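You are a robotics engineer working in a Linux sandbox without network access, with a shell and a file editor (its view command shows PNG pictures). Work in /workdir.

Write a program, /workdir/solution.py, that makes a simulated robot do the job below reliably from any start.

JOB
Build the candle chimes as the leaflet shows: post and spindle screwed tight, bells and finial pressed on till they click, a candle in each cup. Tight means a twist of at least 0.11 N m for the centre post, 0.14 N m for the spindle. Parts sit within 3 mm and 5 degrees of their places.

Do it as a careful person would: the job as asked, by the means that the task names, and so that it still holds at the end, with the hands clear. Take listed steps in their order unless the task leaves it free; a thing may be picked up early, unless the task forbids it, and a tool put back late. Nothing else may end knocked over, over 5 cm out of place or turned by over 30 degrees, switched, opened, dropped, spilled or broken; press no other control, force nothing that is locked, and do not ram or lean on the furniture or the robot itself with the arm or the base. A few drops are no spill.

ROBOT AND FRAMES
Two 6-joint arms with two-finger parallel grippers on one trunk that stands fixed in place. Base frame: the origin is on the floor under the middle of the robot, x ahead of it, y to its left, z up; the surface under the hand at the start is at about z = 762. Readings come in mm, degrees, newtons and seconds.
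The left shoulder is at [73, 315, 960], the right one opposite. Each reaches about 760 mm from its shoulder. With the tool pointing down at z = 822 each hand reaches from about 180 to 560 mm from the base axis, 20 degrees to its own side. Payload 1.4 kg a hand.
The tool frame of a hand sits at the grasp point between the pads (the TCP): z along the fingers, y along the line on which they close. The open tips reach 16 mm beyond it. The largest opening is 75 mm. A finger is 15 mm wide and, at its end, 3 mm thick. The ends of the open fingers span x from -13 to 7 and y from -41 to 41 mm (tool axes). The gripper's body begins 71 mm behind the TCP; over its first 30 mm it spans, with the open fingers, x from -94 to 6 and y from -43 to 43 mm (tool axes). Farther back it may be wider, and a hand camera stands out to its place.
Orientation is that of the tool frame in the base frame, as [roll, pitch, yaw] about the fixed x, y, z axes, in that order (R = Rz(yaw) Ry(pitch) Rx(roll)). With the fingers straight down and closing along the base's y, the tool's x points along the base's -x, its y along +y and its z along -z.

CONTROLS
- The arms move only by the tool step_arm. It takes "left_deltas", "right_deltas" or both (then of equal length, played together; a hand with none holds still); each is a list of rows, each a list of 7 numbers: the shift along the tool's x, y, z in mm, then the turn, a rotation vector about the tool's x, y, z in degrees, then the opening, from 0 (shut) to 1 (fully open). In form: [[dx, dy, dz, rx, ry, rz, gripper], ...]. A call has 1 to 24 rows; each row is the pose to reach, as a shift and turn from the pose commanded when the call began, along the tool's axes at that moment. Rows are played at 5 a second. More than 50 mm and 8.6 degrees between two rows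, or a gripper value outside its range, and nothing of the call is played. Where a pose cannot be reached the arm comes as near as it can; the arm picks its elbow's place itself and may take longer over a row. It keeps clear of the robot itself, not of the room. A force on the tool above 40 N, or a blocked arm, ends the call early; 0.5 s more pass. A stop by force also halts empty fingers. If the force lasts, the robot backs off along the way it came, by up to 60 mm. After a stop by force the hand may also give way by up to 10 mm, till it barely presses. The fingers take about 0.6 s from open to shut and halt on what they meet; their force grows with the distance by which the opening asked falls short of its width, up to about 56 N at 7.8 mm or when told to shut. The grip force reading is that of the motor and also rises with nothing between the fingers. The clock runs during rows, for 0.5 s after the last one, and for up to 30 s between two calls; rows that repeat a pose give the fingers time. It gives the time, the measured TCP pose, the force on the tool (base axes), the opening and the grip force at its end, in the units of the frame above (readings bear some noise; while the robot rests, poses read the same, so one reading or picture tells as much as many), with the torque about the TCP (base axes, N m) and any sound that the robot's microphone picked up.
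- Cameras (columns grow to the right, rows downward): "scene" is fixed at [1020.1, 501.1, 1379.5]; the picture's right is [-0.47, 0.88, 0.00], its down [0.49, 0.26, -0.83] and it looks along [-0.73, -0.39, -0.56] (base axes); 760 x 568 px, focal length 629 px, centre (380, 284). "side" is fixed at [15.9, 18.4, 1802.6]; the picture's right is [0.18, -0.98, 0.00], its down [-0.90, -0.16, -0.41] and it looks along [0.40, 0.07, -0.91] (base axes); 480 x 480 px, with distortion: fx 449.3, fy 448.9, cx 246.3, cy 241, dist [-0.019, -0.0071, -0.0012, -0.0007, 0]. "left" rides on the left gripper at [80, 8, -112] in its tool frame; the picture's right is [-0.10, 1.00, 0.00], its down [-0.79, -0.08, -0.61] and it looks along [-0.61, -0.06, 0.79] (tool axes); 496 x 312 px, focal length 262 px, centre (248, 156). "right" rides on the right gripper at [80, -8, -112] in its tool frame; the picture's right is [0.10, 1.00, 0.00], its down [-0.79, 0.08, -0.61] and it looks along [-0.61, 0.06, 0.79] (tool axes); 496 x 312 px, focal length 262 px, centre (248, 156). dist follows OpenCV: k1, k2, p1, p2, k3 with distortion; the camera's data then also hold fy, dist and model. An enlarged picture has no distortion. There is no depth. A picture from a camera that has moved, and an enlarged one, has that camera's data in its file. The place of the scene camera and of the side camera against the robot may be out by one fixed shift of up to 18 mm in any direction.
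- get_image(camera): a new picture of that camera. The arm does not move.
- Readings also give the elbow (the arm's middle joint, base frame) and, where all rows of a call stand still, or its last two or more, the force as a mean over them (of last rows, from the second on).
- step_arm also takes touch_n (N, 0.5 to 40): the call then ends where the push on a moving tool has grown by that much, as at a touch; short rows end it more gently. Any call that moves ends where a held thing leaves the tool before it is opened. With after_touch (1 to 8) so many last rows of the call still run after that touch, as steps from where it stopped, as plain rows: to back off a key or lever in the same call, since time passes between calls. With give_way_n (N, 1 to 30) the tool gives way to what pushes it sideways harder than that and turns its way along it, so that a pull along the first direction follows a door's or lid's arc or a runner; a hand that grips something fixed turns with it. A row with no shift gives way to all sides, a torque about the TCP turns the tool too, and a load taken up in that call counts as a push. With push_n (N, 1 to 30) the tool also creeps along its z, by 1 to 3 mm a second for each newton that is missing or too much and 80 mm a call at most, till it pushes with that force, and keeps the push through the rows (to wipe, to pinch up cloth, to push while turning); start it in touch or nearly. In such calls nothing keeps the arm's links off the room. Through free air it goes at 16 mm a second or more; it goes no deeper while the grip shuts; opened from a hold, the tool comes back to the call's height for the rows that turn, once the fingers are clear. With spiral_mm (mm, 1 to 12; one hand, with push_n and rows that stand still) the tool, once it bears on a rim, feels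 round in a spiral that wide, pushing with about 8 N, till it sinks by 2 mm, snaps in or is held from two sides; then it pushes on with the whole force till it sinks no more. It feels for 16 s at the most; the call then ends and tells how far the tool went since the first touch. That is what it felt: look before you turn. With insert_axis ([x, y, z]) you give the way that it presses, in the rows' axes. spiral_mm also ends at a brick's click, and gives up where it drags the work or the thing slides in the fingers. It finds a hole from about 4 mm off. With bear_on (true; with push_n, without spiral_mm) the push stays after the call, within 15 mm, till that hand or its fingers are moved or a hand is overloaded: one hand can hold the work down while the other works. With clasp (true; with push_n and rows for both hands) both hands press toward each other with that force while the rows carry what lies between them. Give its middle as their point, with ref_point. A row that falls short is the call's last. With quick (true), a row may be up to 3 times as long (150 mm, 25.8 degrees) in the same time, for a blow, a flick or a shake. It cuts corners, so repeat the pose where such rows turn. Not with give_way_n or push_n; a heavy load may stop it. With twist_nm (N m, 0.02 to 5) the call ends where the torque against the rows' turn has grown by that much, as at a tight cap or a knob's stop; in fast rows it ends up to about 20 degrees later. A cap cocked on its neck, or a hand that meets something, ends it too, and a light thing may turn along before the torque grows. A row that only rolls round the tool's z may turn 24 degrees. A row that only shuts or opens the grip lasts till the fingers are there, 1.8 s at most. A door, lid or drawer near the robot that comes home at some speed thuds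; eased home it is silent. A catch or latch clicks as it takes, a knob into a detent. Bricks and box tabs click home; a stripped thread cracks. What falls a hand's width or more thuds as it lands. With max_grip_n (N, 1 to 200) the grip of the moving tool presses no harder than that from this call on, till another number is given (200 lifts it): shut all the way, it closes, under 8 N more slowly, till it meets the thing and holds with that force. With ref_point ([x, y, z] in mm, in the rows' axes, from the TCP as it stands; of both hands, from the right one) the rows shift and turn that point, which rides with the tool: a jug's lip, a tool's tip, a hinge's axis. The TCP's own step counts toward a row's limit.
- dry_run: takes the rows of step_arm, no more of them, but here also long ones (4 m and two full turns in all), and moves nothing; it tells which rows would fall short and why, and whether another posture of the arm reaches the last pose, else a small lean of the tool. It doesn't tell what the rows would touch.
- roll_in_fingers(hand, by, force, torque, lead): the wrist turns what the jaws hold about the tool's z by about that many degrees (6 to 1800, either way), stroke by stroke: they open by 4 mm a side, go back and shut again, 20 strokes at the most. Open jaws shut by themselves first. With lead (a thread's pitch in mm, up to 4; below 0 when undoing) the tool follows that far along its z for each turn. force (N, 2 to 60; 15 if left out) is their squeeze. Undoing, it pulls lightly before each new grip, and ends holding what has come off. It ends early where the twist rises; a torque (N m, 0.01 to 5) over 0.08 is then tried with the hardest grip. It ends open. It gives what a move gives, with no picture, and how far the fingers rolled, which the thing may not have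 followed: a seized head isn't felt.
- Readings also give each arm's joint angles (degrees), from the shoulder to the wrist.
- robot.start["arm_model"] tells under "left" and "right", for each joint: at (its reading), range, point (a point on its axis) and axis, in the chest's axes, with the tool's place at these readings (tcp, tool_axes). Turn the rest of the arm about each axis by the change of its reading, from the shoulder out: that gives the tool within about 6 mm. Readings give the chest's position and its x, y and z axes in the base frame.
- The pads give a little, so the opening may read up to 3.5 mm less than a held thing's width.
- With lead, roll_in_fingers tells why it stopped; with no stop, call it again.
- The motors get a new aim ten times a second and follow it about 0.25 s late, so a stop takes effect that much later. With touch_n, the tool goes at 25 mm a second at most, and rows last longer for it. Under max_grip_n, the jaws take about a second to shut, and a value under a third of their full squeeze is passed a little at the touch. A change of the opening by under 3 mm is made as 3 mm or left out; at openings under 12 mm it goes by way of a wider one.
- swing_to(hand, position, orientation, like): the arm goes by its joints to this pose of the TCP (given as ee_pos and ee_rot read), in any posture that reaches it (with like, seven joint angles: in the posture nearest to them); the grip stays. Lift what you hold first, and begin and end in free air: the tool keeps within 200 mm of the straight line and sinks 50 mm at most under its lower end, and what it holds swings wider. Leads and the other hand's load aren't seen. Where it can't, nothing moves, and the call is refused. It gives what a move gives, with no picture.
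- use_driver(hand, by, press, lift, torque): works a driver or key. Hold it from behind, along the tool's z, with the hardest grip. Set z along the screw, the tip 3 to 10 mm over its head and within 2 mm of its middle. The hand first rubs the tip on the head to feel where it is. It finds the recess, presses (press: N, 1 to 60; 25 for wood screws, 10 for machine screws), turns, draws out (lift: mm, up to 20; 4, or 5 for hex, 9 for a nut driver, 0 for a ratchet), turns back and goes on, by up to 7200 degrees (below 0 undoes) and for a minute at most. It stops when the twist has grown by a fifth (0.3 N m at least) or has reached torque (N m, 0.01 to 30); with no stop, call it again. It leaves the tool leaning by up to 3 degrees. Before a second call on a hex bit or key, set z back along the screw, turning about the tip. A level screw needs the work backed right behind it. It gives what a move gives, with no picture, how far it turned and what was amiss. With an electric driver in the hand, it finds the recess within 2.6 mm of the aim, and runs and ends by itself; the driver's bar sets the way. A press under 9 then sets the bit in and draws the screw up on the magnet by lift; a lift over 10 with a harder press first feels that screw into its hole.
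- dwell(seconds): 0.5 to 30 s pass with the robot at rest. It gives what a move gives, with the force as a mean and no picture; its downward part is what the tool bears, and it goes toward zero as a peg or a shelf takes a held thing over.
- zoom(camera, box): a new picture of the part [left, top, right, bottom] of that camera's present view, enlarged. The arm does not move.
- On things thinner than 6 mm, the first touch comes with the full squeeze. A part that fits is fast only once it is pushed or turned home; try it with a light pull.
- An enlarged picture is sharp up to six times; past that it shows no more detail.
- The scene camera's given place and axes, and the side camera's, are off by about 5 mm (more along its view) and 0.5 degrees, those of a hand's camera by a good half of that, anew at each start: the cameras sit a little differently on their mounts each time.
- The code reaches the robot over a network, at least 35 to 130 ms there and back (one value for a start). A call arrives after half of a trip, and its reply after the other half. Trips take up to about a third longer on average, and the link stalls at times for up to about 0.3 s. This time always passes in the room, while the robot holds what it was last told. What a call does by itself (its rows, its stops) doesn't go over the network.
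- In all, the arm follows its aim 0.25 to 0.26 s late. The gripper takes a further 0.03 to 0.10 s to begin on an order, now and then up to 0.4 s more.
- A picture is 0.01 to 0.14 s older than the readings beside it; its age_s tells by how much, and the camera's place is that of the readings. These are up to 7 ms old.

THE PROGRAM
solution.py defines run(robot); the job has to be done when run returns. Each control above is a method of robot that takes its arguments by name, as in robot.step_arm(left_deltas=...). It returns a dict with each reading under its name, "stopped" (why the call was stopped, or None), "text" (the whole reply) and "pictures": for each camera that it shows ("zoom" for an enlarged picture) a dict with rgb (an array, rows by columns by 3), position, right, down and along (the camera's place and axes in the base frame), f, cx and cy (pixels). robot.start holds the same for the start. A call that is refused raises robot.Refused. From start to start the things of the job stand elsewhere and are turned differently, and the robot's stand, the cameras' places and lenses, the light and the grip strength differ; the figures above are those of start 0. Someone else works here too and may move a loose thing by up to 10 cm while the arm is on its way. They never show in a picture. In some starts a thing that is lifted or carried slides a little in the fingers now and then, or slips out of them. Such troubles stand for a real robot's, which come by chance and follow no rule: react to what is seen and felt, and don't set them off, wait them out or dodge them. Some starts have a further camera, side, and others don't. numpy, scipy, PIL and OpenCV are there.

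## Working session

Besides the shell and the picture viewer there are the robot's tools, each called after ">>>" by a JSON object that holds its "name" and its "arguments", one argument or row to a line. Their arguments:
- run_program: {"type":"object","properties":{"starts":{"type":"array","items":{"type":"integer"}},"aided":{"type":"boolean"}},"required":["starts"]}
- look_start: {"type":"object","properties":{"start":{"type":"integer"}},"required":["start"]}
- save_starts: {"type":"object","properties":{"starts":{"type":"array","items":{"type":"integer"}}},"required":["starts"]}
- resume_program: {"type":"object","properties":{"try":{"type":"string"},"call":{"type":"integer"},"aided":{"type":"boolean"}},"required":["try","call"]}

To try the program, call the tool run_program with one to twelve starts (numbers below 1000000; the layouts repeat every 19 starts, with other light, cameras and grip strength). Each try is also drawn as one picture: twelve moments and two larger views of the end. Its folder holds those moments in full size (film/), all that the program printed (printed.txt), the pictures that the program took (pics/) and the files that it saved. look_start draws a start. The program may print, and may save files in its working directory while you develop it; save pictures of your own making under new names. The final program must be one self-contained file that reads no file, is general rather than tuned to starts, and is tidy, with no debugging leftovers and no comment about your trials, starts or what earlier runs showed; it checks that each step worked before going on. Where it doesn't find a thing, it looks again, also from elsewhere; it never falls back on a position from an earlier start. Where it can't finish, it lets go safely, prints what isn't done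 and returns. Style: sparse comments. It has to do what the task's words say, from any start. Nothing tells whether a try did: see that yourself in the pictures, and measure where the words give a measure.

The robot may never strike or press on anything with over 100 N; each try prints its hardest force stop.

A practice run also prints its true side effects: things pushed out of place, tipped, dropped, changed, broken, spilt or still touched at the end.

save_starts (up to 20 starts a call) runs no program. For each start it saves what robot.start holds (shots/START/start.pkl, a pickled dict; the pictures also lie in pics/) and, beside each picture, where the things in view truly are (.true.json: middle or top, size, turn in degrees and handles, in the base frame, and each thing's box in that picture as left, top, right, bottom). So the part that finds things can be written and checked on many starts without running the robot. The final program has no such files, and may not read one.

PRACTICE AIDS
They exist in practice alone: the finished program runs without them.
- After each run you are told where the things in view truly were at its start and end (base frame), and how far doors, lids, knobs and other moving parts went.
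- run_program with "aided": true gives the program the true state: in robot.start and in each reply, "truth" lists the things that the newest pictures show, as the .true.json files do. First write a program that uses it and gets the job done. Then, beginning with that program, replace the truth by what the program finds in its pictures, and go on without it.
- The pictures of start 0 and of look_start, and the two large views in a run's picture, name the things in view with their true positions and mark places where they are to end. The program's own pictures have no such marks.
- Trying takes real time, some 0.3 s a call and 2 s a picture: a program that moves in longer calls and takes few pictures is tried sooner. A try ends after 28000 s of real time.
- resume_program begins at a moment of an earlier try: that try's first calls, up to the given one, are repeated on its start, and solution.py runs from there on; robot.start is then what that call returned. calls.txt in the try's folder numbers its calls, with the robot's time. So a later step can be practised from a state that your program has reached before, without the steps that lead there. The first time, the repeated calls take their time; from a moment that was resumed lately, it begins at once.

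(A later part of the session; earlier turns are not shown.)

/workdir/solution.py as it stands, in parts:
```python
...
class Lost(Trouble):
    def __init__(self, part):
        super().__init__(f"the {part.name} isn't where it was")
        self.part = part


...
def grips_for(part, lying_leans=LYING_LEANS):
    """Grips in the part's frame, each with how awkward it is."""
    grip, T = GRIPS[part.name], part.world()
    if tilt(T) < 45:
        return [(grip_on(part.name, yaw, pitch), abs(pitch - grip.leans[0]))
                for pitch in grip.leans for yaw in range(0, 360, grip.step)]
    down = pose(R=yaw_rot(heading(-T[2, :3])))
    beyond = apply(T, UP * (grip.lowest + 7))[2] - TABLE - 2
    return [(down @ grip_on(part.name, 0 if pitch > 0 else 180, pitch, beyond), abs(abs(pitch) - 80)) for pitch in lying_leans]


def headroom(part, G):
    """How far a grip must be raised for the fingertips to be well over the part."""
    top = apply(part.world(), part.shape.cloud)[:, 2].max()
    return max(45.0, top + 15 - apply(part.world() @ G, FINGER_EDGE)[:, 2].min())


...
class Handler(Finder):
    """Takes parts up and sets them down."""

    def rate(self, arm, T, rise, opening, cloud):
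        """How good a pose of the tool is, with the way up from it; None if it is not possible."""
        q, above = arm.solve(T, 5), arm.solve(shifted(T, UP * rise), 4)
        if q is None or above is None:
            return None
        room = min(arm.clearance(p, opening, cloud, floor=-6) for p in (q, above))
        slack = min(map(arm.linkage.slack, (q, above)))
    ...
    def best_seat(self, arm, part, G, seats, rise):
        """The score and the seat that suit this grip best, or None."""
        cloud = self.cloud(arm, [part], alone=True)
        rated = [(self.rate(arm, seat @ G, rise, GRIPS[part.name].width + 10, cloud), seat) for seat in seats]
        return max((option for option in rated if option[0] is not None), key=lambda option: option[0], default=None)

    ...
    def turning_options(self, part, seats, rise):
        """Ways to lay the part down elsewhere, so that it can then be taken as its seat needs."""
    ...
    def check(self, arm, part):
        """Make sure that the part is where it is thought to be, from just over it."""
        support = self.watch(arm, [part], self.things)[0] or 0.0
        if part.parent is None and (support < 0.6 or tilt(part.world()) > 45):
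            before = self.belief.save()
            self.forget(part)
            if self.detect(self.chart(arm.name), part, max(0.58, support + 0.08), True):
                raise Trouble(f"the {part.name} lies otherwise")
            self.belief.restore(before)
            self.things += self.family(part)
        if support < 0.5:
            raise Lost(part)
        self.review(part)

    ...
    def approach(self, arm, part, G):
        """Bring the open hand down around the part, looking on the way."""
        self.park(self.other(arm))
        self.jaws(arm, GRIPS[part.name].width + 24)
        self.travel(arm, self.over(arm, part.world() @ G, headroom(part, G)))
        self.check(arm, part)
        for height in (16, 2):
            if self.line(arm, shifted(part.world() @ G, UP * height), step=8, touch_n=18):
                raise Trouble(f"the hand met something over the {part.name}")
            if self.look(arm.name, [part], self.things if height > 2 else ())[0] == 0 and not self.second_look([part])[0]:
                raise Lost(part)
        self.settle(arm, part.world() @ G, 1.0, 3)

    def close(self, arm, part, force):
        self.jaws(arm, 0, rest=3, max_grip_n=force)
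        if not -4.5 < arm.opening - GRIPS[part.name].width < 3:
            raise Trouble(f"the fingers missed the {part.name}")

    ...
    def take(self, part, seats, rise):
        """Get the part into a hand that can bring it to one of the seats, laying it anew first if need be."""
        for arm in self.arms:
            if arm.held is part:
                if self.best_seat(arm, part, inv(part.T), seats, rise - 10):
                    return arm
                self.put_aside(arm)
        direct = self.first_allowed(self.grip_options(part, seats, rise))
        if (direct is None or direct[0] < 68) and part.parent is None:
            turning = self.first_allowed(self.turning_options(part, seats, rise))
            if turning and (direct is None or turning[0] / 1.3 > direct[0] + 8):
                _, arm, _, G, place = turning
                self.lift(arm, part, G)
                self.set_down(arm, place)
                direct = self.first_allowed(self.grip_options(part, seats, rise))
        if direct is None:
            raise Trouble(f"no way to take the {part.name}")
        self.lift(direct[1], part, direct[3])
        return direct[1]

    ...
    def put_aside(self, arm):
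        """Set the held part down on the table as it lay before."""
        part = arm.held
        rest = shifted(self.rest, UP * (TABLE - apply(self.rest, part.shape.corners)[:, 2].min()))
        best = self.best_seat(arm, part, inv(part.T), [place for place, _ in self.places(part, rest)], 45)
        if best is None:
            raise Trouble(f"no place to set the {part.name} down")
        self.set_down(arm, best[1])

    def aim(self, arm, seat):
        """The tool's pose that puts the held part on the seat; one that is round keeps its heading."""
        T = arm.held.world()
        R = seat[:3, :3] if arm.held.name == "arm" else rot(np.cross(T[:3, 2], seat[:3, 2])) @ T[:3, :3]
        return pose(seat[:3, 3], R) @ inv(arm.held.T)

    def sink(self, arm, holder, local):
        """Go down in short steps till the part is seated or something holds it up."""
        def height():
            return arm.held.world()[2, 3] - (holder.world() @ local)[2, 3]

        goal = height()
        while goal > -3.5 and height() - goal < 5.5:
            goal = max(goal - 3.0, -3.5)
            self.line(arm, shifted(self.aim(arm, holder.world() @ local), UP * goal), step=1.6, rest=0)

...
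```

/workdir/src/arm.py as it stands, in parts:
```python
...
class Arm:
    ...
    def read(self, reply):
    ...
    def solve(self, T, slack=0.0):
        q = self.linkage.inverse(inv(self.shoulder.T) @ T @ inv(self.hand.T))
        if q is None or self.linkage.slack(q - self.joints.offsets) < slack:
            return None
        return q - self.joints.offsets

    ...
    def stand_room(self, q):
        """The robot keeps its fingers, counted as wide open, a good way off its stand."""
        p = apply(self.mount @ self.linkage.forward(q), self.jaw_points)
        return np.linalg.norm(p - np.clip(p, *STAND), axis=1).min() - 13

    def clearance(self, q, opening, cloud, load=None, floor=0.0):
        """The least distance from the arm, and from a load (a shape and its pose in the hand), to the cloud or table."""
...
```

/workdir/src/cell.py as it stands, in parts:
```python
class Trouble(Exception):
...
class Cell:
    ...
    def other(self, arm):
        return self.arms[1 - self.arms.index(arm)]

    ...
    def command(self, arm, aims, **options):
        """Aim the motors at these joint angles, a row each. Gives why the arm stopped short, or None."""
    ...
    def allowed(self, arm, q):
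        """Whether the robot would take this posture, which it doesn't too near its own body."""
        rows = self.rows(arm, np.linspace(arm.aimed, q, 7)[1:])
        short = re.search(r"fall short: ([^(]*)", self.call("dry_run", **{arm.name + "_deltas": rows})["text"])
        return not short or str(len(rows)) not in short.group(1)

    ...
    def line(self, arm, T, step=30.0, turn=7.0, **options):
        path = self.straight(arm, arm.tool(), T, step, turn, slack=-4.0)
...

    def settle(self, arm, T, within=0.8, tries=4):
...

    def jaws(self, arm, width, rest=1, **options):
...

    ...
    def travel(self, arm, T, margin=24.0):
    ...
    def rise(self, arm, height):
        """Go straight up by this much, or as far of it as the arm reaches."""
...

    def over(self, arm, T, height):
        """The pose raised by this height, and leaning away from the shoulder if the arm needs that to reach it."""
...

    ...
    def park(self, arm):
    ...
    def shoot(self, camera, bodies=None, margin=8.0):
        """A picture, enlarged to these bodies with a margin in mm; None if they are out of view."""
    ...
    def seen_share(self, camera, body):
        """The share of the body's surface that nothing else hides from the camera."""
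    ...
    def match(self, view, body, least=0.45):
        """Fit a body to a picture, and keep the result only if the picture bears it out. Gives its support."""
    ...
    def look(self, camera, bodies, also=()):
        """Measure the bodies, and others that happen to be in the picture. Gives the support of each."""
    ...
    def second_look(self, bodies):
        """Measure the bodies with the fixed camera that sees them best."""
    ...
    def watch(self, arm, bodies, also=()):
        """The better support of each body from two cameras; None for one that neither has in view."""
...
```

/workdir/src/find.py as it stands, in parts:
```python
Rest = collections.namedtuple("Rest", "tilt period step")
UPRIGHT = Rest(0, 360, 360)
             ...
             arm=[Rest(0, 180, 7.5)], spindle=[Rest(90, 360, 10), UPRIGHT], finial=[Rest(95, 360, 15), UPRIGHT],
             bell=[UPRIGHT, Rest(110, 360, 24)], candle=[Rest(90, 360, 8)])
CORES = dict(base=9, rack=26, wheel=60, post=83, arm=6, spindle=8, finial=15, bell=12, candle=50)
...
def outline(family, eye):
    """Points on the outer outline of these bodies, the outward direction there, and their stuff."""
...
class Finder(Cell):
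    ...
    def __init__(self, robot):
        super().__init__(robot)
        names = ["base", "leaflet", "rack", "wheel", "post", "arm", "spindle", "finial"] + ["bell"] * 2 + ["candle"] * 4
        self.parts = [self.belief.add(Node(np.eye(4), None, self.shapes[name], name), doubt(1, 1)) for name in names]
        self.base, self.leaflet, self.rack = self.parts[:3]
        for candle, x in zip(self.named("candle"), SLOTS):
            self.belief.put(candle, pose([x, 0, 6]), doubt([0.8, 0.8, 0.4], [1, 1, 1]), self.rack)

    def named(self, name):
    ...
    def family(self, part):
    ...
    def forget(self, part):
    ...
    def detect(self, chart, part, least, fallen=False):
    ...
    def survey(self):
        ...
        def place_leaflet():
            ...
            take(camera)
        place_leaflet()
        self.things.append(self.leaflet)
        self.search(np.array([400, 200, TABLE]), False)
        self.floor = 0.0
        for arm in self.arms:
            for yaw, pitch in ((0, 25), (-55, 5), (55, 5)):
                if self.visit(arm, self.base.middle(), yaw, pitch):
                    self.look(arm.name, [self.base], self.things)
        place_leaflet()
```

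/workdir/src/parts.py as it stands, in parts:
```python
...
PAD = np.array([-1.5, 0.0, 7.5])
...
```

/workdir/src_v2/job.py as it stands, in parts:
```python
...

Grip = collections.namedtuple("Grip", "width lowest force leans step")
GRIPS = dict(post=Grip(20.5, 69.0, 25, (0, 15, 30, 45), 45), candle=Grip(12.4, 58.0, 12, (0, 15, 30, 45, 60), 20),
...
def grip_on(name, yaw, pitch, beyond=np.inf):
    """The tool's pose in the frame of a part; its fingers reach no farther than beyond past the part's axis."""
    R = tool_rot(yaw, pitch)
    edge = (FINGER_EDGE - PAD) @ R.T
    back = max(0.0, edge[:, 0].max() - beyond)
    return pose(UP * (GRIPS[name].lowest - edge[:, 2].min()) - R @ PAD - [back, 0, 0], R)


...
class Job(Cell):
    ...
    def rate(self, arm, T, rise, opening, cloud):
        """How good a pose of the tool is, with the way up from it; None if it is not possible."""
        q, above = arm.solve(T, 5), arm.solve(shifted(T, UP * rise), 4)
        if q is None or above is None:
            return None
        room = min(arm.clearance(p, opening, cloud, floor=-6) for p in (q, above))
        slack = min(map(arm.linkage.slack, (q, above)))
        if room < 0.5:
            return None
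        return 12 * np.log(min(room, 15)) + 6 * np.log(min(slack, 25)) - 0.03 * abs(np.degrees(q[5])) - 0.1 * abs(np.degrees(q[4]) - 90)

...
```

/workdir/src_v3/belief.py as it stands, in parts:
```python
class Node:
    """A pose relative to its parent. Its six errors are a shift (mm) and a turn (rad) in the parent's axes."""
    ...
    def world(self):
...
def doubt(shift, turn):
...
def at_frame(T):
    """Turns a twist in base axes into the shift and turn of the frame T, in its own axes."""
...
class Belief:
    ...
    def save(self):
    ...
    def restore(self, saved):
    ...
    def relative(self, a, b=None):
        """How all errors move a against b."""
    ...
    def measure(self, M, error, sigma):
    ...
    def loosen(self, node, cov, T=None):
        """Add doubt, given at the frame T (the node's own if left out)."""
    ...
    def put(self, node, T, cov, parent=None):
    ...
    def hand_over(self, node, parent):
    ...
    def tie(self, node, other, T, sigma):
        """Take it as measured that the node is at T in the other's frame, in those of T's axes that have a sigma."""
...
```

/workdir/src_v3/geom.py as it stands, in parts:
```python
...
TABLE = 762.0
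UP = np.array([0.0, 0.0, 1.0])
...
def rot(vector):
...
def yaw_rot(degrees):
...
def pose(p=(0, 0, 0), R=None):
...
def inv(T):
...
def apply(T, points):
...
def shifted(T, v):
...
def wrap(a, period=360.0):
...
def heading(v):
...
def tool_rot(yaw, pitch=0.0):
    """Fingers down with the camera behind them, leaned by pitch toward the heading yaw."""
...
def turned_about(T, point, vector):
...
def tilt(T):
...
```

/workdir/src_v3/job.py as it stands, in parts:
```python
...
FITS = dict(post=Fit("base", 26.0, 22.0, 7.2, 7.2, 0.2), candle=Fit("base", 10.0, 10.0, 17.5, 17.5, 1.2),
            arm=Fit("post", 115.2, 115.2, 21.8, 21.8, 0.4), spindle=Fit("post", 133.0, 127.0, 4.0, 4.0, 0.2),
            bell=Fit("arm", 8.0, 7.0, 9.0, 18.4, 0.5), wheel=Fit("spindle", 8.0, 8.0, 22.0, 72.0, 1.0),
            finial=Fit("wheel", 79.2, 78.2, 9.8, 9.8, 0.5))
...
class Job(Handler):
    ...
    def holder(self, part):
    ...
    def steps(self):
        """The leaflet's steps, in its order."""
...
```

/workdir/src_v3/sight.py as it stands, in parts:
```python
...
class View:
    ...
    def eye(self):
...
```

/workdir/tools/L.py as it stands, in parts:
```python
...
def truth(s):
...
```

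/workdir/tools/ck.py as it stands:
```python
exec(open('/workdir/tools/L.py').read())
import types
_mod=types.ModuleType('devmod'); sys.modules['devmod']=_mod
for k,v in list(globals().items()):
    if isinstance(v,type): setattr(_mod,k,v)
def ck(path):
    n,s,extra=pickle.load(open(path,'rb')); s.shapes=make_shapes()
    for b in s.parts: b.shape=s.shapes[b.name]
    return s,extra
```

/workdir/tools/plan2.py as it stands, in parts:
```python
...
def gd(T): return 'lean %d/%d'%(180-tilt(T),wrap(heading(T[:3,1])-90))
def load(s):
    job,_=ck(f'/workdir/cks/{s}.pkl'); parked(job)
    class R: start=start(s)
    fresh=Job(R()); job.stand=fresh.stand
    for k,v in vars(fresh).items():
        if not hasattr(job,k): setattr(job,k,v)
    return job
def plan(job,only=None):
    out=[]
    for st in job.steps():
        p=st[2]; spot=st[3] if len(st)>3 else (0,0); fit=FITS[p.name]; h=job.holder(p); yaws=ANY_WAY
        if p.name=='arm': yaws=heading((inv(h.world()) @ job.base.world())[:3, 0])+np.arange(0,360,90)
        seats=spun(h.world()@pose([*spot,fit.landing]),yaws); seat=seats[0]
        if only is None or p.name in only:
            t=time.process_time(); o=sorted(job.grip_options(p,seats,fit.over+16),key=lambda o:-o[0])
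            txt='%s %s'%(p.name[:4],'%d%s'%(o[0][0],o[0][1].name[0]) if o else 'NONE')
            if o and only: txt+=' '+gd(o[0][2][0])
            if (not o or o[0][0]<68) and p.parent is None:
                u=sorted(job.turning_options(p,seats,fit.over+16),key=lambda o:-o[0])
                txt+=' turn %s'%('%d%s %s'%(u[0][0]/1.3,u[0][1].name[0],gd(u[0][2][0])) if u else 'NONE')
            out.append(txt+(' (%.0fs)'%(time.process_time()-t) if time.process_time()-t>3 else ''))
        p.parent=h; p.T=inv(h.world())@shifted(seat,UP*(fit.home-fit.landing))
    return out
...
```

```bash
cd /workdir && cat > src/handle.py <<'E'
FINGER_EDGE = np.array([[5.9, 0, 16], [-6.7, 0, 16], [7, 0, -13.4]])

Grip = collections.namedtuple("Grip", "width lowest force leans step")
GRIPS = dict(post=Grip(20.5, 69.0, 25, (0, 15, 30, 45), 45), candle=Grip(12.4, 58.0, 12, (0, 15, 30, 45, 60), 20),
             arm=Grip(18.0, 2.5, 25, (0, -12, 15, 30, 42), 30), bell=Grip(14.0, 16.8, 50, (10, 0, 20, 28, 45), 20),
             wheel=Grip(16.0, 61.0, 25, (0, 15, 30, 45, 55), 20), spindle=Grip(21.0, 1.0, 30, (0, -12, 30, 45, 60), 45),
             finial=Grip(18.0, 1.5, 50, (12, 20, 25, 30, 36, 45), 20))
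LYING_LEANS = (55, 68, 78, 90, 105, -35, -45)


class Lost(Trouble):
    def __init__(self, part):
        super().__init__(f"the {part.name} isn't where it was")
        self.part = part


def lying(part):
    return tilt(part.world()) > 45


def grip_on(name, yaw, pitch, beyond=np.inf):
    """The tool's pose in the frame of a part; its fingers reach no farther than beyond past the part's axis."""
    R = tool_rot(yaw, pitch)
    edge = (FINGER_EDGE - PAD) @ R.T
    back = max(0.0, edge[:, 0].max() - beyond)
    over_bar = 3.0 if name == "arm" and yaw % 180 else 0.0
    return pose(UP * (GRIPS[name].lowest + over_bar - edge[:, 2].min()) - R @ PAD - [back, 0, 0], R)


def grips_for(part):
    """Grips in the part's frame, each with how awkward it is."""
    grip, T = GRIPS[part.name], part.world()
    if not lying(part):
        return [(grip_on(part.name, yaw, pitch), abs(pitch - grip.leans[0]))
                for pitch in grip.leans for yaw in range(0, 360, grip.step)]
    down = pose(R=yaw_rot(heading(-T[2, :3])))
    beyond = apply(T, UP * (grip.lowest + 7))[2] - TABLE - 2
    return [(down @ grip_on(part.name, 0 if pitch > 0 else 180, pitch, beyond), abs(abs(pitch) - 80)) for pitch in LYING_LEANS]


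def rough_grips(part):
    """Grips that are only good for moving a part; one that lies may be taken at a slant."""
    if not lying(part):
        return grips_for(part)
    grip, T, grips = GRIPS[part.name], part.world(), []
    middle = apply(T, UP * (grip.lowest + 7))
    tips = np.vstack([FINGER_EDGE + [0, side * (grip.width / 2 + 14), 0] for side in (1, -1)])
    for end, slant, pitch, roll in itertools.product((0, 180), range(-54, 55, 18), (-30, -15, 0, 15, 30, 42), (-10, 0, 10)):
        R = yaw_rot(heading(T[:3, 2]) + end + slant) @ rot([np.radians(roll), 0, 0]) @ tool_rot(0, pitch)
        tool = pose(middle - R @ PAD, R)
        tool = shifted(tool, UP * max(0.0, TABLE + 2 - apply(tool, tips)[:, 2].min()))
        grips.append((inv(T) @ tool, abs(pitch) + 2.5 * abs(slant) + 5 * abs(roll)))
    return grips


def headroom(part, G):
    """How far a grip must be raised for the fingertips to be well over the part."""
    top = apply(part.world(), part.shape.cloud)[:, 2].max()
    return max(45.0, top + 15 - apply(part.world() @ G, FINGER_EDGE)[:, 2].min())


def offset(part, holder, local):
    return inv(holder.world() @ local) @ part.world()


def best_first(rows):
    return sorted((row for row in rows if row[0] is not None), key=lambda row: -row[0])


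class Handler(Finder):
    """Takes parts up and sets them down."""

    def __init__(self, robot):
        super().__init__(robot)
        self.rest, self.haunts = None, collections.defaultdict(list)

    def rate(self, arm, T, rise, opening, cloud):
        """How good a pose of the tool is, with the way up from it; None if it is not possible."""
        q, above = arm.solve(T, 5), arm.solve(shifted(T, UP * rise), 4)
        if q is None or above is None:
            return None
        room = min(arm.clearance(p, opening, cloud, floor=-6) for p in (q, above))
        slack = min(map(arm.linkage.slack, (q, above)))
        if room < 0.5:
            return None
        twist = 0.03 * abs(np.degrees(q[5])) + 0.1 * abs(np.degrees(q[4]) - 90)
        return 12 * np.log(min(room, 15)) + 6 * np.log(min(slack, 25)) - twist

    def picks(self, arm, part, grips):
        """Scores and grips by which this hand can take the part, best first; of an upright round one, one for each lean."""
        cloud, best = self.cloud(arm, alone=True), {}
        for k, (G, awkward) in enumerate(grips):
            score = self.rate(arm, part.world() @ G, headroom(part, G), GRIPS[part.name].width + 22, cloud)
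            key = k if part.name == "arm" or lying(part) else round(tilt(G))
            if score is not None and score - 0.15 * awkward > best.get(key, [-np.inf])[0]:
                best[key] = (score - 0.15 * awkward, G)
        return best_first(best.values())

    def best_seat(self, arm, part, G, seats, rise):
        """The score and the seat that suit this grip best, or None."""
        cloud = self.cloud(arm, [part], alone=True)
        rated = best_first((self.rate(arm, seat @ G, rise, GRIPS[part.name].width + 10, cloud), seat) for seat in seats)
        return rated[0] if rated else None

    def first_allowed(self, options):
        """Of rows of score, hand, tool poses and grip, the best whose poses the robot would take."""
        for option in best_first(options)[:12]:
            arm = option[1]
            self.park(self.other(arm))
            if all(q is not None and self.allowed(arm, q) for q in map(arm.solve, option[2])):
                return option
        return None

    def grip_options(self, part, seats, rise):
        options = []
        for arm in self.arms:
            for here, G in self.picks(arm, part, grips_for(part))[:16]:
                there = self.best_seat(arm, part, G, seats, rise)
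                if there:
                    options.append((here + there[0], arm, [part.world() @ G, there[1] @ G], G))
        return options

    def onward(self, part, seats, rise):
        """The scores, hands and grips by which the part is best brought to a seat, wherever it may lie."""
        ways = []
        for arm, (G, awkward) in itertools.product(self.arms, grips_for(part)[::1 if lying(part) else 3]):
            there = self.best_seat(arm, part, G, seats, rise)
            if there:
                ways.append((there[0] - 0.15 * awkward, arm, G))
        return [way for arm in self.arms for way in best_first(way for way in ways if way[1] is arm)[:2]]

    def places(self, part, rest, onward):
        """Scores and poses, rest shifted and turned, in which the part has free table around it and can be taken onward."""
        cloud = np.vstack([apply(thing.world(), thing.shape.cloud) for thing in self.things if thing is not part])
        clouds = {arm: self.cloud(arm, [part], alone=True) for arm in self.arms}
        middle = apply(rest, (part.shape.corners.min(0) + part.shape.corners.max(0)) / 2)
        radius = np.hypot(*(apply(rest, part.shape.corners) - middle).T[:2]).max()
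        spots = [np.array([x, y, middle[2]]) for x in range(250, 520, 50) for y in np.arange(*self.span, 50)]
        spots = [spot for spot in spots if np.hypot(*(cloud - spot).T[:2]).min() > radius + 18]
        spots.sort(key=lambda spot: np.linalg.norm(spot - middle))
        places = []
        for spot, yaw in itertools.product(spots[:6] + spots[7:30:3], range(0, 360, 30)):
            place = shifted(turned_about(rest, middle, UP * np.radians(yaw)), spot - middle)
            again = [(self.rate(arm, place @ G, 45, GRIPS[part.name].width + 22, clouds[arm]), there) for there, arm, G in onward]
            score = max((here + there for here, there in again if here is not None), default=None if onward else 0.0)
            if score is not None:
                places.append((score - 0.02 * np.linalg.norm(spot - middle), place))
        return best_first(places)

    def best_place(self, arm, part, G, places):
        """The first of the places at which this hand can well let go of the part, with its score; or None."""
        cloud, best = self.cloud(arm, [part], alone=True), None
        for score, place in places:
            if best and best[0] > score:
                break
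            down = self.rate(arm, place @ G, 45, GRIPS[part.name].width + 18, cloud)
            if down is not None and (best is None or score + min(0.0, down - 36) > best[0]):
                best = (score + min(0.0, down - 36), place)
        return best

    def moving_options(self, part, places):
        options = []
        for arm in self.arms:
            for here, G in self.picks(arm, part, rough_grips(part))[:5]:
                there = self.best_place(arm, part, G, places)
                if there:
                    options.append((there[0] + min(0.0, here - 36), arm, [part.world() @ G, there[1] @ G], G))
        return options

    def check(self, arm, part):
        """Make sure that the part is where it is thought to be, from just over it."""
        support = self.watch(arm, [part], self.things)[0] or 0.0
        if part.parent is None and (support < 0.6 or lying(part)):
            before = self.belief.save()
            self.forget(part)
            if self.detect(self.chart(arm.name), part, max(0.58, support + 0.08), True):
                raise Trouble(f"the {part.name} lies otherwise")
            self.belief.restore(before)
            self.things += self.family(part)
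        if support < 0.5:
            raise Lost(part)
        self.review(part)

    def review(self, but=None):
        """See that nothing else that stands loose has been moved."""
        loose = [thing for thing in self.things if (thing.parent is None or thing.name == "candle") and thing not in (self.leaflet, but)]
        view = self.shoot(self.fixed[0])
        for thing in loose:
            if self.seen_share(self.fixed[0], thing) > 0.8 and not self.match(view, thing, 0.4):
                if not any(self.look(camera, [thing])[0] for camera in self.fixed):
                    raise Lost(thing)

    def approach(self, arm, part, G):
        """Bring the open hand down around the part, looking on the way."""
        self.park(self.other(arm))
        self.jaws(arm, GRIPS[part.name].width + 24)
        self.travel(arm, self.over(arm, part.world() @ G, headroom(part, G)))
        self.check(arm, part)
        for height in (16, 2):
            if self.line(arm, shifted(part.world() @ G, UP * height), step=8, touch_n=18):
                raise Trouble(f"the hand met something over the {part.name}")
            if self.look(arm.name, [part], self.things if height > 2 else ())[0] == 0 and not self.second_look([part])[0]:
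                raise Lost(part)
        self.settle(arm, part.world() @ G, 1.0, 3)

    def firm(self, arm, part, slant=0.0):
        """Whether the opening is that of a proper grip on the part."""
        return -4.5 < arm.opening - GRIPS[part.name].width < 3 + 20 * abs(slant)

    def close(self, arm, part, force):
        self.jaws(arm, 0, rest=3, max_grip_n=force)
        if not self.firm(arm, part, part.world()[:3, 2] @ arm.tool()[:3, 1]):
            raise Trouble(f"the fingers missed the {part.name}")

    def grasp(self, arm, part, G):
        self.approach(arm, part, G)
        self.close(arm, part, GRIPS[part.name].force)
        self.rest = part.world()
        self.haunts[part] = [(part.parent, part.T)] if part.parent else []
        self.belief.hand_over(part, arm.hand)
        arm.held, arm.held_at = part, arm.opening
        pad, square = arm.tool() @ pose(PAD), arm.opening < GRIPS[part.name].width + 1.5
        if square and lying(part):
            slant = wrap(heading(pad[:3, 1]) + 90 - heading(part.world()[:3, 2]), 180)
            part.T = inv(arm.tool()) @ turned_about(part.world(), pad[:3, 3], UP * np.radians(slant))
        self.belief.loosen(part, doubt([0.8, 3, 0.8], [3, 1.5, 5 if square else 10]), pad)
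        for z in (0, 20) if square else (0,):
            point = apply(part.T, apply(inv(part.T), PAD) * UP + UP * z)
            M = (at_frame(arm.tool() @ pose(point)) @ self.belief.relative(part, arm.hand))[1:2]
            self.belief.measure(M, -point[1:2], [0.3])

    def lift(self, arm, part, G):
        self.grasp(arm, part, G)
        self.rise(arm, 44)
        if not self.look(arm.name, [part])[0]:
            self.refit(arm)

    def refit(self, arm):
        """Find the held part anew, as it may have slid along or swung in the fingers. Tells whether it was found."""
        part, chart, before = arm.held, self.chart(arm.name), self.belief.save()
        start, pad = part.world(), arm.tool() @ pose(PAD)
        guesses = []
        for swing in range(-80, 81, 8):
            T = turned_about(start, pad[:3, 3], pad[:3, 1] * np.radians(swing))
            part.T = inv(arm.tool()) @ T
            shifts = np.array([T[:3, 2] * along + np.cross(T[:3, 2], pad[:3, 1]) * across
                               for along in range(-50, 15, 2) for across in (-6, -3, 0, 3, 6)])
            scores = chart.score(*outline([part], chart.view.eye()), shifts, 1.5)
            guesses.append((scores.max(), inv(arm.tool()) @ shifted(T, shifts[scores.argmax()])))
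        best = (0.55, before)
        for _, T in best_first(guesses)[:4]:
            self.belief.restore(before)
            self.belief.put(part, T, doubt([2.5, 1, 2.5], [1.5, 4, 1.5]), arm.hand)
            support = self.match(chart.live, part) or 0.0
            if support > best[0]:
                best = (support, self.belief.save())
        self.belief.restore(best[1])
        return best[1] is not before

    def take(self, part, seats, rise):
        """Get the part into a hand that can bring it to one of the seats, laying it anew first if need be."""
        for arm in self.arms:
            if arm.held is part and self.firm(arm, part) and self.best_seat(arm, part, inv(part.T), seats, rise - 10):
                return arm
            if arm.held:
                self.put_aside(arm)
        direct = self.first_allowed(self.grip_options(part, seats, rise))
        if (direct is None or direct[0] < 68) and part.parent is None:
            places = self.places(part, part.world(), self.onward(part, seats, rise))
            moving = self.first_allowed(self.moving_options(part, places))
            if moving and (direct is None or moving[0] > direct[0] + 8):
                self.lift(moving[1], part, moving[3])
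                self.put_aside(moving[1], places)
                direct = self.first_allowed(self.grip_options(part, seats, rise))
        if direct is None:
            raise Trouble(f"no way to take the {part.name}")
        self.lift(direct[1], part, direct[3])
        return direct[1]

    def put_aside(self, arm, places=None):
        """Set the held part down on the table as it lay before."""
        part = arm.held
        rest = shifted(self.rest, UP * (TABLE - apply(self.rest, part.shape.corners)[:, 2].min()))
        best = self.best_place(arm, part, inv(part.T), places or self.places(part, rest, []))
        if best is None:
            raise Trouble(f"no place to set the {part.name} down")
        place = best[1]
        self.travel(arm, shifted(place @ inv(part.T), UP * 45))
        self.look(arm.name, [part])
        self.line(arm, shifted(self.aim(arm, place), UP * 8), step=8, touch_n=18)
        self.sink(arm, Node(np.eye(4)), place)
        self.release(arm, None, doubt([3, 3, 3], [4, 4, 6]))
        if not lying(part):
            self.belief.tie(part, None, place, [np.inf, np.inf, 0.3, 0.3, 0.3, np.inf])
        self.check(arm, part)

    def aim(self, arm, seat):
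        """The tool's pose that puts the held part on the seat; one that is round keeps its heading."""
        T = arm.held.world()
        R = seat[:3, :3] if arm.held.name == "arm" else rot(np.cross(T[:3, 2], seat[:3, 2])) @ T[:3, :3]
        return pose(seat[:3, 3], R) @ inv(arm.held.T)

    def sink(self, arm, holder, local):
        """Go down in short steps till the part is seated or something holds it up."""
        def height():
            return arm.held.world()[2, 3] - (holder.world() @ local)[2, 3]

        goal = height()
        while goal > -3.5 and height() - goal < 5.5:
            goal = max(goal - 3.0, -3.5)
            self.line(arm, shifted(self.aim(arm, holder.world() @ local), UP * goal), step=1.6, rest=0)

    def release(self, arm, holder, cov):
        part, G = arm.held, inv(arm.held.T)
        self.belief.hand_over(part, holder)
        arm.held = None
        self.command(arm, [arm.q + arm.lead / 2])
        self.jaws(arm, GRIPS[part.name].width + 16, rest=3)
        self.belief.loosen(part, cov, pose(part.middle()))
        self.rise(arm, headroom(part, G))
E
python3 - <<'E'
def sub(f,a,b,n=1):
    s=open(f).read(); assert s.count(a)>=1,(f,a); assert n==0 or s.count(a)==n,(f,a,s.count(a)); open(f,'w').write(s.replace(a,b))
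sub('/workdir/src/find.py','''        self.base, self.leaflet, self.rack = self.parts[:3]
''','''        self.base, self.leaflet, self.rack = self.parts[:3]
        self.span = None
''')
sub('/workdir/src/find.py','''                    self.look(arm.name, [self.base], self.things)
        place_leaflet()''','''                    self.look(arm.name, [self.base], self.things)
        place_leaflet()
        across = [thing.middle()[1] for thing in self.things]
        self.span = (min(across), max(across))''')
sub('/workdir/src/find.py','candle=[Rest(90, 360, 8)])','candle=[Rest(90, 360, 8), UPRIGHT])')
sub('/workdir/tools/plan2.py','''        if not hasattr(job,k): setattr(job,k,v)
''','''        if not hasattr(job,k): setattr(job,k,v)
    for a,b in zip(job.arms,fresh.arms): a.jaw_points=b.jaw_points; a.held_at=None
    across = [thing.middle()[1] for thing in job.things]; job.span=(min(across),max(across))
''')
sub('/workdir/tools/plan2.py','''u=sorted(job.turning_options(p,seats,fit.over+16),key=lambda o:-o[0])
                txt+=' turn %s'%('%d%s %s'%(u[0][0]/1.3,u[0][1].name[0],gd(u[0][2][0])) if u else 'NONE')''','''pl=job.places(p,p.world(),job.onward(p,seats,fit.over+16)); u=best_first(job.moving_options(p,pl))
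                if u: T=u[0][2][0]; sl=np.degrees(np.arcsin(T[:3,1]@p.world()[:3,2])); ro=np.degrees(np.arcsin(T[2,1])); rm=u[0][1].stand_room(u[0][1].solve(T))
                txt+=' turn(%d) %s'%(len(pl),'%d%s %s slant %d roll %d stand %d to %s'%(u[0][0],u[0][1].name[0],gd(T),sl,ro,rm,u[0][2][1][:2,3].round()) if u else 'NONE')''')
E
export OMP_NUM_THREADS=1 OPENBLAS_NUM_THREADS=1; (python3 tools/plan2.py 0,1,2,3,4,5,6,7,8,9 > /tmp/a.txt 2>&1 & python3 tools/plan2.py 10,11,12,13,14,15,16,17,18 > /tmp/b.txt 2>&1; wait); cat /tmp/a.txt /tmp/b.txt
```

```text
 0 post 96r; cand 96l; cand 95l; cand 94l; cand 91l; arm 81l; spin 82r; bell 85l; bell 85l; whee 82r; fini 77l
 1 post 97r; cand 97l; cand 93l; cand 95l; cand 92l; arm 80l; spin 84r; bell 73l; bell 87l; whee 83r; fini NONE turn(95) 81l lean 14/53 slant 0 roll 0 stand 312 to [334. 356.] (4s)
 2 post 96r; cand 96l; cand 98l; cand 98l; cand 91l; arm 70r; spin 73r; bell 87l; bell 87l; whee 84r; fini 82l
 3 post 97r; cand 97l; cand 95l; cand 95l; cand 90l; arm 68r; spin 72l; bell 86l; bell 87l; whee 83r; fini 83l
 4 post 97r; cand 97l; cand 94l; cand 95l; cand 88l; arm 83l; spin 76r; bell 87l; bell 86l; whee 82l; fini 79l
 5 post 95r; cand 94l; cand 97l; cand 91l; cand 93l; arm 81l; spin 70r; bell 86l; bell 86l; whee 80r; fini NONE turn(98) 80l lean 10/84 slant 0 roll -9 stand 361 to [286. 297.]
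 6 post 96r; cand 94l; cand 90l; cand 96l; cand 90l; arm 80l; spin 87r; bell 87l; bell 85l; whee 82r; fini 53l turn(75) 78l lean 0/-23 slant 17 roll 0 stand 158 to [292. 284.] (4s)
 7 post 97r; cand 91l; cand 86r; cand 92l; cand 91l; arm 79r; spin 84r; bell 83l; bell 86l; whee 84r; fini 84l
 8 post 97l; cand 95l; cand 95l; cand 93l; cand 93l; arm 79l; spin 83l; bell 86l; bell 87l; whee 81r; fini NONE turn(109) 82l lean 14/42 slant 0 roll 0 stand 89 to [253. 488.] (3s)
 9 post 94r; cand 93l; cand 91l; cand 94l; cand 92l; arm 81r; spin NONE turn(100) 80l lean 14/-68 slant 0 roll 0 stand 294 to [315. 113.] (3s); bell 84l; bell 86l; whee 82r; fini 81l
10 post 97r; cand 94l; cand 93l; cand 93l; cand 92l; arm 80r; spin 82r; bell 70l; bell 87l; whee 81l; fini NONE turn(93) 80l lean 15/-38 slant 0 roll 0 stand 362 to [499. 230.] (4s)
11 post 97r; cand 99l; cand 98l; cand 98l; cand 89l; arm NONE turn(36) 79r lean 0/-9 slant 0 roll 0 stand 22 to [ 301. -102.]; spin NONE turn(43) NONE (4s); bell 85l; bell 82l; whee 82l; fini 77l
12 post 97r; cand 91l; cand 94l; cand 93l; cand 92l; arm 81r; spin 84r; bell 87l; bell 84l; whee 82l; fini 82l
13 post 97r; cand 96l; cand 96l; cand 94l; cand 91l; arm 82l; spin NONE turn(115) 83r lean 0/32 slant 17 roll 0 stand 112 to [ 278. -262.] (4s); bell 87l; bell 86l; whee 82r; fini 68l
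14 post 94r; cand 88l; cand 95l; cand 90l; cand 93l; arm 78l; spin 82r; bell 86l; bell 86l; whee 80l; fini 77l
15 post 97r; cand 95l; cand 96l; cand 92l; cand 92l; arm 82r; spin 63r turn(70) 86r lean 0/-65 slant 0 roll 0 stand 123 to [ 319. -163.] (4s); bell 85l; bell 86l; whee 83r; fini 82l
16 post 96r; cand 75l; cand 92l; cand 94l; cand 92l; arm 78l; spin 77l; bell 84l; bell 86r; whee 82r; fini 82l
17 post 93r; cand 91l; cand 58l; cand 93l; cand 89l; arm 79l; spin 73l; bell 82l; bell 87l; whee 81l; fini 64l turn(108) 82l lean 0/9 slant 0 roll 0 stand 227 to [393. 377.] (3s)
18 post 97r; cand 97l; cand 98l; cand 96l; cand 92l; arm 68l; spin NONE turn(99) 83r lean 14/46 slant -17 roll 0 stand 136 to [ 324. -100.] (5s); bell 85l; bell 87l; whee 83l; fini 76r
```

```bash
cd /workdir && cat > /tmp/d.py <<'E'
__name__='x'
exec(open('/workdir/tools/plan2.py').read())
job=load(11); p=job.named('spindle')[0]; job0=load(11)
print([ (o['name'],o['centre'],o['yaw']) for o in truth(11) if o['name'] in('spindle','chime base','bell arm')], p.middle(), job.base.middle())
for st in job.steps()[:6]:
    q=st[2]; spot=st[3] if len(st)>3 else (0,0); h=job.holder(q); q.parent=h; q.T=pose([*spot,FITS[q.name].home])
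T=p.world(); middle=apply(T,UP*8); print(middle)
tips = np.vstack([FINGER_EDGE + [0, side * (21 / 2 + 14), 0] for side in (1, -1)])
for arm in job.arms:
  cloud=job.cloud(arm,[p,job.stand],alone=True)
  for yaw in range(-45,50,10):
    t=''
    for pitch in (0,15,30,42,55):
        R=tool_rot(yaw,pitch); tool=pose(middle-R@PAD,R); tool=shifted(tool, UP * max(0.0, TABLE + 2 - apply(tool, tips)[:, 2].min()))
        q=arm.solve(tool,-30)
        if q is None: t+='        -      '; continue
        sr=arm.stand_room; a=sr(q); arm.stand_room=lambda q:99
        t+=' %3.0f/%3.0f/%3.0f/s%2.0f'%(a,arm.clearance(q,43,cloud,floor=-50),arm.clearance(q,43,apply(T,p.shape.cloud),floor=-50),arm.linkage.slack(q)); del arm.stand_room
    print(arm.name,'yaw %3d slant %3d'%(yaw,wrap(yaw-heading(T[:3,2]),180)),t)
E
export OMP_NUM_THREADS=1 OPENBLAS_NUM_THREADS=1; python3 /tmp/d.py
```

```text
[('chime base', [303.0, 69.0, 779.0], 87.0), ('bell arm', [202.0, -241.0, 775.0], -100.0), ('spindle', [176.0, -49.0, 773.0], -147.0)] [177.31 -49.28 772.78] [304.43  69.94 778.65]
[186.65 -18.68 772.53]
left yaw -45 slant  61  -13/ 33/ -1/s50 -13/ 33/  1/s47 -13/ 33/  2/s32 -13/ 33/  2/s21 -13/ 34/  2/s11
left yaw -35 slant  71  -13/ 28/ -2/s50 -13/ 28/ -2/s48 -13/ 28/ -1/s34 -13/ 29/ -1/s24 -13/ 40/ -0/s15
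left yaw -25 slant  81  -12/ 21/ -2/s51 -13/ 21/ -1/s49 -13/ 21/ -1/s37 -13/ 27/ -0/s29 -13/ 38/ -0/s22
left yaw -15 slant -88   -2/ 11/ -1/s51 -13/ 11/ -1/s50 -13/ 17/ -1/s40 -13/ 29/ -1/s31 -13/ 35/ -1/s17
left yaw  -5 slant -78    9/ -0/ -1/s52 -10/  2/ -1/s50 -13/ 13/ -1/s40 -13/ 26/ -2/s28 -13/ 35/ -2/s14
left yaw   5 slant -68    7/-12/  0/s49 -12/ -3/  0/s42 -13/ 14/  0/s35 -13/ 32/ -1/s27 -13/ 40/ -1/s14
left yaw  15 slant -58   -3/-10/  3/s39 -13/  1/  3/s32 -13/ 18/  3/s24 -13/ 36/  2/s15 -13/ 40/  0/s 4
left yaw  25 slant -48  -13/ -7/  5/s29 -13/  5/  5/s22 -13/ 20/  5/s12 -13/ 39/  5/s 3 -13/ 40/  3/s-10
left yaw  35 slant -38  -13/ -6/  8/s19 -13/ 13/  8/s11 -13/ 21/  7/s 2 -13/ 39/  7/s-8 -13/ 40/  5/s-20
left yaw  45 slant -28  -13/ -8/  8/s 9 -13/  3/  8/s 1 -13/ 20/  8/s-9 -13/ 38/  8/s-18 -13/ 40/  8/s-29
right yaw -45 slant  61  -13/ -3/ -1/s14 -13/ 29/  1/s 5 -13/ 33/  2/s-5 -13/ 33/  2/s-15 -13/ 34/  2/s-27
right yaw -35 slant  71  -13/ -4/ -2/s24 -13/ 28/ -2/s15 -13/ 28/ -1/s 5 -13/ 29/ -1/s-5 -13/ 40/ -0/s-18
right yaw -25 slant  81   -6/ -3/ -2/s34 -13/ 21/ -1/s25 -13/ 21/ -1/s16 -13/ 27/ -0/s 6 -13/ 38/ -0/s-7
right yaw -15 slant -88    4/ -1/ -1/s44 -13/ 11/ -1/s36 -13/ 17/ -1/s27 -13/ 29/ -1/s18 -13/ 35/ -1/s 6
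right yaw  -5 slant -78   14/ -0/ -1/s49  -4/  2/ -1/s43 -13/ 13/ -1/s38 -13/ 26/ -2/s27 -13/ 35/ -2/s14
right yaw   5 slant -68   18/-12/  0/s51   0/ -3/  0/s42 -13/ 14/  0/s35 -13/ 32/ -1/s28 -13/ 40/ -1/s14
right yaw  15 slant -58    8/-10/  3/s52 -10/  1/  3/s41 -13/ 18/  3/s31 -13/ 36/  2/s25 -13/ 40/  0/s18
right yaw  25 slant -48   -3/ -7/  5/s51 -13/  5/  5/s40 -13/ 20/  5/s28 -13/ 38/  5/s20 -13/ 40/  3/s13
right yaw  35 slant -38  -12/ -6/  8/s51 -13/ 13/  8/s40 -13/ 21/  7/s26 -13/ 39/  7/s16 -13/ 40/  5/s 7
right yaw  45 slant -28  -13/ -8/  8/s51 -13/  3/  8/s39 -13/ 20/  8/s24 -13/ 38/  8/s13 -13/ 40/  8/s 3
```

>>> {"name": "look_start", "arguments": {
  "start": 11
}}

```text
time_s: 0.0
left_ee_pos: [327.0, 223.0, 1007.7]
left_ee_rot: [-179.7, 0.3, -179.9]
left_contact_force: [0.2, 0.0, 0.2]
left_wrist_torque: [0.01, 0.02, 0.0]
left_opening: 75.0
left_gripper_force: 0.0
left_joint angles: [13.8, 10.5, 0.0, 86.8, 82.4, 89.8, 13.9]
left_elbow: [126.0, 284.0, 1220.1]
right_ee_pos: [271.2, -28.9, 1005.6]
right_ee_rot: [179.8, -0.1, -179.8]
right_contact_force: [0.2, -0.5, -0.3]
right_wrist_torque: [0.01, -0.01, -0.01]
right_opening: 75.0
right_gripper_force: 0.1
right_joint angles: [46.7, 23.1, 0.0, 70.8, 86.0, 89.8, 46.5]
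right_elbow: [145.1, -210.2, 1202.9]
chest position: [0.0, -0.0, 959.8]
chest axes: [[1.0, 0.0, 0.0], [0.0, 1.0, 0.0], [0.0, 0.0, 1.0]]
pictures: runs/022_start11/pics/000_scene.png, runs/022_start11/pics/000_right.png, runs/022_start11/pics/000_left.png, runs/022_start11/pics/000_side.png
```

View /workdir/runs/022_start11/pics/000_side.png

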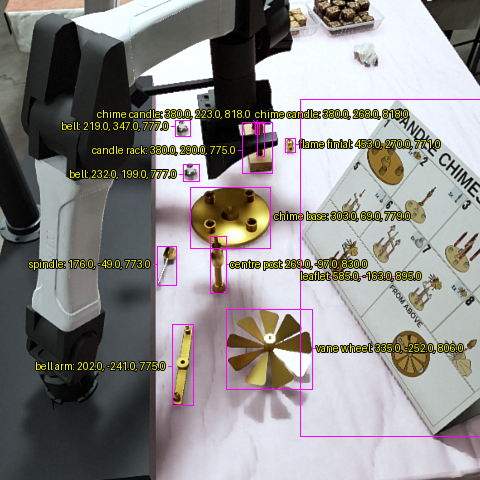

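```bash
cd /workdir && sed -i 's/for pitch in (0,15,30,42,55):/for pitch in (-40,-30,-20,-10,0):/; s/for yaw in range(-45,50,10)/for yaw in range(-65,60,10)/; s/for st in job.steps()\[:6\]:/for st in job.steps()[:int(sys.argv[1])]:/' /tmp/d.py && export OMP_NUM_THREADS=1 OPENBLAS_NUM_THREADS=1; python3 /tmp/d.py 6; python3 /tmp/d.py 1
```

```text
[('chime base', [303.0, 69.0, 779.0], 87.0), ('bell arm', [202.0, -241.0, 775.0], -100.0), ('spindle', [176.0, -49.0, 773.0], -147.0)] [177.31 -49.28 772.78] [304.43  69.94 778.65]
[186.65 -18.68 772.53]
left yaw -65 slant  41  -13/-11/ -4/s-18 -13/ 16/ -0/s 4 -13/ 34/  2/s20 -13/ 34/  4/s35 -13/ 34/  4/s49
left yaw -55 slant  51  -13/ -9/ -3/s-15 -13/ 19/ -2/s 5 -13/ 35/ -0/s21 -13/ 35/  1/s35 -13/ 35/  2/s49
left yaw -45 slant  61  -11/ -5/ -3/s-10 -12/ 22/ -2/s 7 -12/ 33/ -2/s22 -13/ 33/ -1/s36 -13/ 33/ -1/s50
left yaw -35 slant  71   -7/  4/ -2/s-5  -7/ 27/ -2/s11  -7/ 25/ -2/s25 -11/ 28/ -2/s38 -13/ 28/ -2/s50
left yaw -25 slant  81   -2/ 10/ -2/s 2  -1/ 13/ -2/s16  -1/ 11/ -2/s28  -1/ 21/ -2/s40 -12/ 21/ -2/s51
left yaw -15 slant -88    4/ -5/ -1/s 9   5/  0/ -1/s21   5/ -1/ -1/s32   5/ 11/ -1/s42  -2/ 11/ -1/s51
left yaw  -5 slant -78   11/ -8/ -1/s17  11/-14/ -1/s27  12/-12/ -1/s36  12/ -0/ -1/s45   9/ -0/ -1/s52
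left yaw   5 slant -68   10/-12/ -0/s25  11/-30/ -1/s34  11/-18/ -1/s42  12/-12/ -0/s48   7/-12/  0/s49
left yaw  15 slant -58    4/-24/  2/s33   5/-38/  2/s40   5/-24/  3/s47   5/-11/  3/s44  -3/-10/  3/s39
left yaw  25 slant -48   -1/-34/  5/s30  -1/-38/  5/s39  -0/-29/  5/s40  -1/-11/  5/s34 -13/ -7/  5/s29
left yaw  35 slant -38   -6/-36/  7/s28  -5/-37/  7/s34  -6/-32/  7/s29 -10/-11/  7/s24 -13/ -6/  8/s19
left yaw  45 slant -28  -10/-37/  8/s27 -10/-37/  8/s23 -10/-29/  8/s19 -13/-11/  8/s14 -13/ -8/  8/s 9
left yaw  55 slant -18  -13/-38/  9/s14 -13/-30/  9/s11 -13/-25/  9/s 7 -13/-11/  9/s 3 -13/-12/  9/s-1
right yaw -65 slant  41   -9/ 33/ -4/s 9 -13/ 34/ -0/s 6 -13/ 21/  2/s 2 -13/ 11/  4/s-2 -13/  6/  4/s-7
right yaw -55 slant  51   -7/ 29/ -3/s23  -8/ 26/ -2/s18 -12/  7/ -0/s14 -13/  2/  1/s 9 -13/  0/  2/s 3
right yaw -45 slant  61   -5/ 30/ -3/s27  -5/ 21/ -2/s30  -5/ -5/ -2/s25 -12/ -4/ -1/s19 -13/ -3/ -1/s14
right yaw -35 slant  71   -2/ 21/ -2/s29  -2/ 17/ -2/s38  -1/-13/ -2/s35  -4/-16/ -2/s30 -13/ -4/ -2/s24
right yaw -25 slant  81    3/ 10/ -2/s31   3/  1/ -2/s39   3/-18/ -2/s45   4/-26/ -2/s39  -6/ -3/ -2/s34
right yaw -15 slant -88    9/ -5/ -1/s32   8/-13/ -1/s40   9/-25/ -1/s46   9/-31/ -1/s49   4/ -1/ -1/s44
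right yaw  -5 slant -78   15/ -9/ -1/s24  14/-26/ -1/s33  15/-30/ -1/s41  16/-27/ -1/s48  14/ -0/ -1/s49
right yaw   5 slant -68   18/-28/ -0/s17  17/-34/ -1/s27  18/-38/ -1/s36  19/-20/ -0/s45  18/-12/  0/s51
right yaw  15 slant -58   11/-37/  2/s10  10/-37/  2/s22  11/-32/  3/s32  12/-22/  3/s42   8/-10/  3/s52
right yaw  25 slant -48    4/-26/  5/s 5   4/-37/  5/s17   5/-37/  5/s29   5/-24/  5/s40  -3/ -7/  5/s51
right yaw  35 slant -38   -1/-37/  7/s 0  -1/-37/  7/s14  -1/-36/  7/s26  -1/-20/  7/s39 -12/ -6/  8/s51
right yaw  45 slant -28   -6/-36/  8/s-3  -6/-26/  8/s11  -6/-28/  8/s24 -11/-13/  8/s37 -13/ -8/  8/s51
right yaw  55 slant -18   -9/-35/  9/s-5  -9/-31/  9/s10 -11/-17/  9/s23 -13/-11/  9/s37 -13/-12/  9/s50
[('chime base', [303.0, 69.0, 779.0], 87.0), ('bell arm', [202.0, -241.0, 775.0], -100.0), ('spindle', [176.0, -49.0, 773.0], -147.0)] [177.31 -49.28 772.78] [304.43  69.94 778.65]
[186.65 -18.68 772.53]
left yaw -65 slant  41  -13/-11/ -4/s-18 -13/ 16/ -0/s 4 -13/ 39/  2/s20 -13/ 43/  4/s35 -13/ 42/  4/s49
left yaw -55 slant  51  -13/ -9/ -3/s-15 -13/ 19/ -2/s 5 -13/ 36/ -0/s21 -13/ 41/  1/s35 -13/ 44/  2/s49
left yaw -45 slant  61  -11/ -5/ -3/s-10 -12/ 22/ -2/s 7 -12/ 38/ -2/s22 -13/ 41/ -1/s36 -13/ 42/ -1/s50
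left yaw -35 slant  71   -7/  4/ -2/s-5  -7/ 27/ -2/s11  -7/ 32/ -2/s25 -11/ 34/ -2/s38 -13/ 36/ -2/s50
left yaw -25 slant  81   -2/ 10/ -2/s 2  -1/ 16/ -2/s16  -1/ 23/ -2/s28  -1/ 27/ -2/s40 -12/ 30/ -2/s51
left yaw -15 slant -88    4/ -5/ -1/s 9   5/  3/ -1/s21   5/ 17/ -1/s32   5/ 25/ -1/s42  -2/ 28/ -1/s51
left yaw  -5 slant -78   11/ -8/ -1/s17  11/  0/ -1/s27  12/ 10/ -1/s36  12/ 18/ -1/s45   9/ 26/ -1/s52
left yaw   5 slant -68   10/ -8/ -0/s25  11/ -4/ -1/s34  11/  4/ -1/s42  12/ 16/ -0/s48   7/ 23/  0/s49
left yaw  15 slant -58    4/ -8/  2/s33   5/ -8/  2/s40   5/  3/  3/s47   5/ 16/  3/s44  -3/ 27/  3/s39
left yaw  25 slant -48   -1/-22/  5/s30  -1/-17/  5/s39  -0/  3/  5/s40  -1/ 19/  5/s34 -13/ 32/  5/s29
left yaw  35 slant -38   -6/-36/  7/s28  -5/-22/  7/s34  -6/  2/  7/s29 -10/ 19/  7/s24 -13/ 33/  8/s19
left yaw  45 slant -28  -10/-37/  8/s27 -10/-23/  8/s23 -10/  3/  8/s19 -13/ 19/  8/s14 -13/ 32/  8/s 9
left yaw  55 slant -18  -13/-38/  9/s14 -13/-19/  9/s11 -13/  3/  9/s 7 -13/ 19/  9/s 3 -13/ 31/  9/s-1
right yaw -65 slant  41   -9/ 21/ -4/s 9 -13/ 32/ -0/s 6 -13/ 44/  2/s 2 -13/ 43/  4/s-2 -13/ 42/  4/s-7
right yaw -55 slant  51   -7/ 18/ -3/s23  -8/ 26/ -2/s18 -12/ 36/ -0/s14 -13/ 41/  1/s 9 -13/ 41/  2/s 3
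right yaw -45 slant  61   -5/ 30/ -3/s27  -5/ 35/ -2/s30  -5/ 38/ -2/s25 -12/ 37/ -1/s19 -13/ 34/ -1/s14
right yaw -35 slant  71   -2/ 21/ -2/s29  -2/ 28/ -2/s38  -1/ 32/ -2/s35  -4/ 26/ -2/s30 -13/ 29/ -2/s24
right yaw -25 slant  81    3/ 10/ -2/s31   3/ 16/ -2/s39   3/ 23/ -2/s45   4/ 16/ -2/s39  -6/ 22/ -2/s34
right yaw -15 slant -88    9/ -5/ -1/s32   8/  3/ -1/s40   9/ 11/ -1/s46   9/  6/ -1/s49   4/ 15/ -1/s44
right yaw  -5 slant -78   15/ -8/ -1/s24  14/  0/ -1/s33  15/ -0/ -1/s41  16/ -4/ -1/s48  14/ 10/ -1/s49
right yaw   5 slant -68   18/ -8/ -0/s17  17/ -4/ -1/s27  18/-14/ -1/s36  19/-10/ -0/s45  18/  6/  0/s51
right yaw  15 slant -58   11/ -8/  2/s10  10/-12/  2/s22  11/-26/  3/s32  12/-19/  3/s42   8/  0/  3/s52
right yaw  25 slant -48    4/-21/  5/s 5   4/-32/  5/s17   5/-37/  5/s29   5/-24/  5/s40  -3/ -2/  5/s51
right yaw  35 slant -38   -1/-37/  7/s 0  -1/-37/  7/s14  -1/-30/  7/s26  -1/-14/  7/s39 -12/  2/  8/s51
right yaw  45 slant -28   -6/-27/  8/s-3  -6/-22/  8/s11  -6/-14/  8/s24 -11/ -5/  8/s37 -13/ 10/  8/s51
right yaw  55 slant -18   -9/ -8/  9/s-5  -9/ -7/  9/s10 -11/  3/  9/s23 -13/  9/  9/s37 -13/ 15/  9/s50
```

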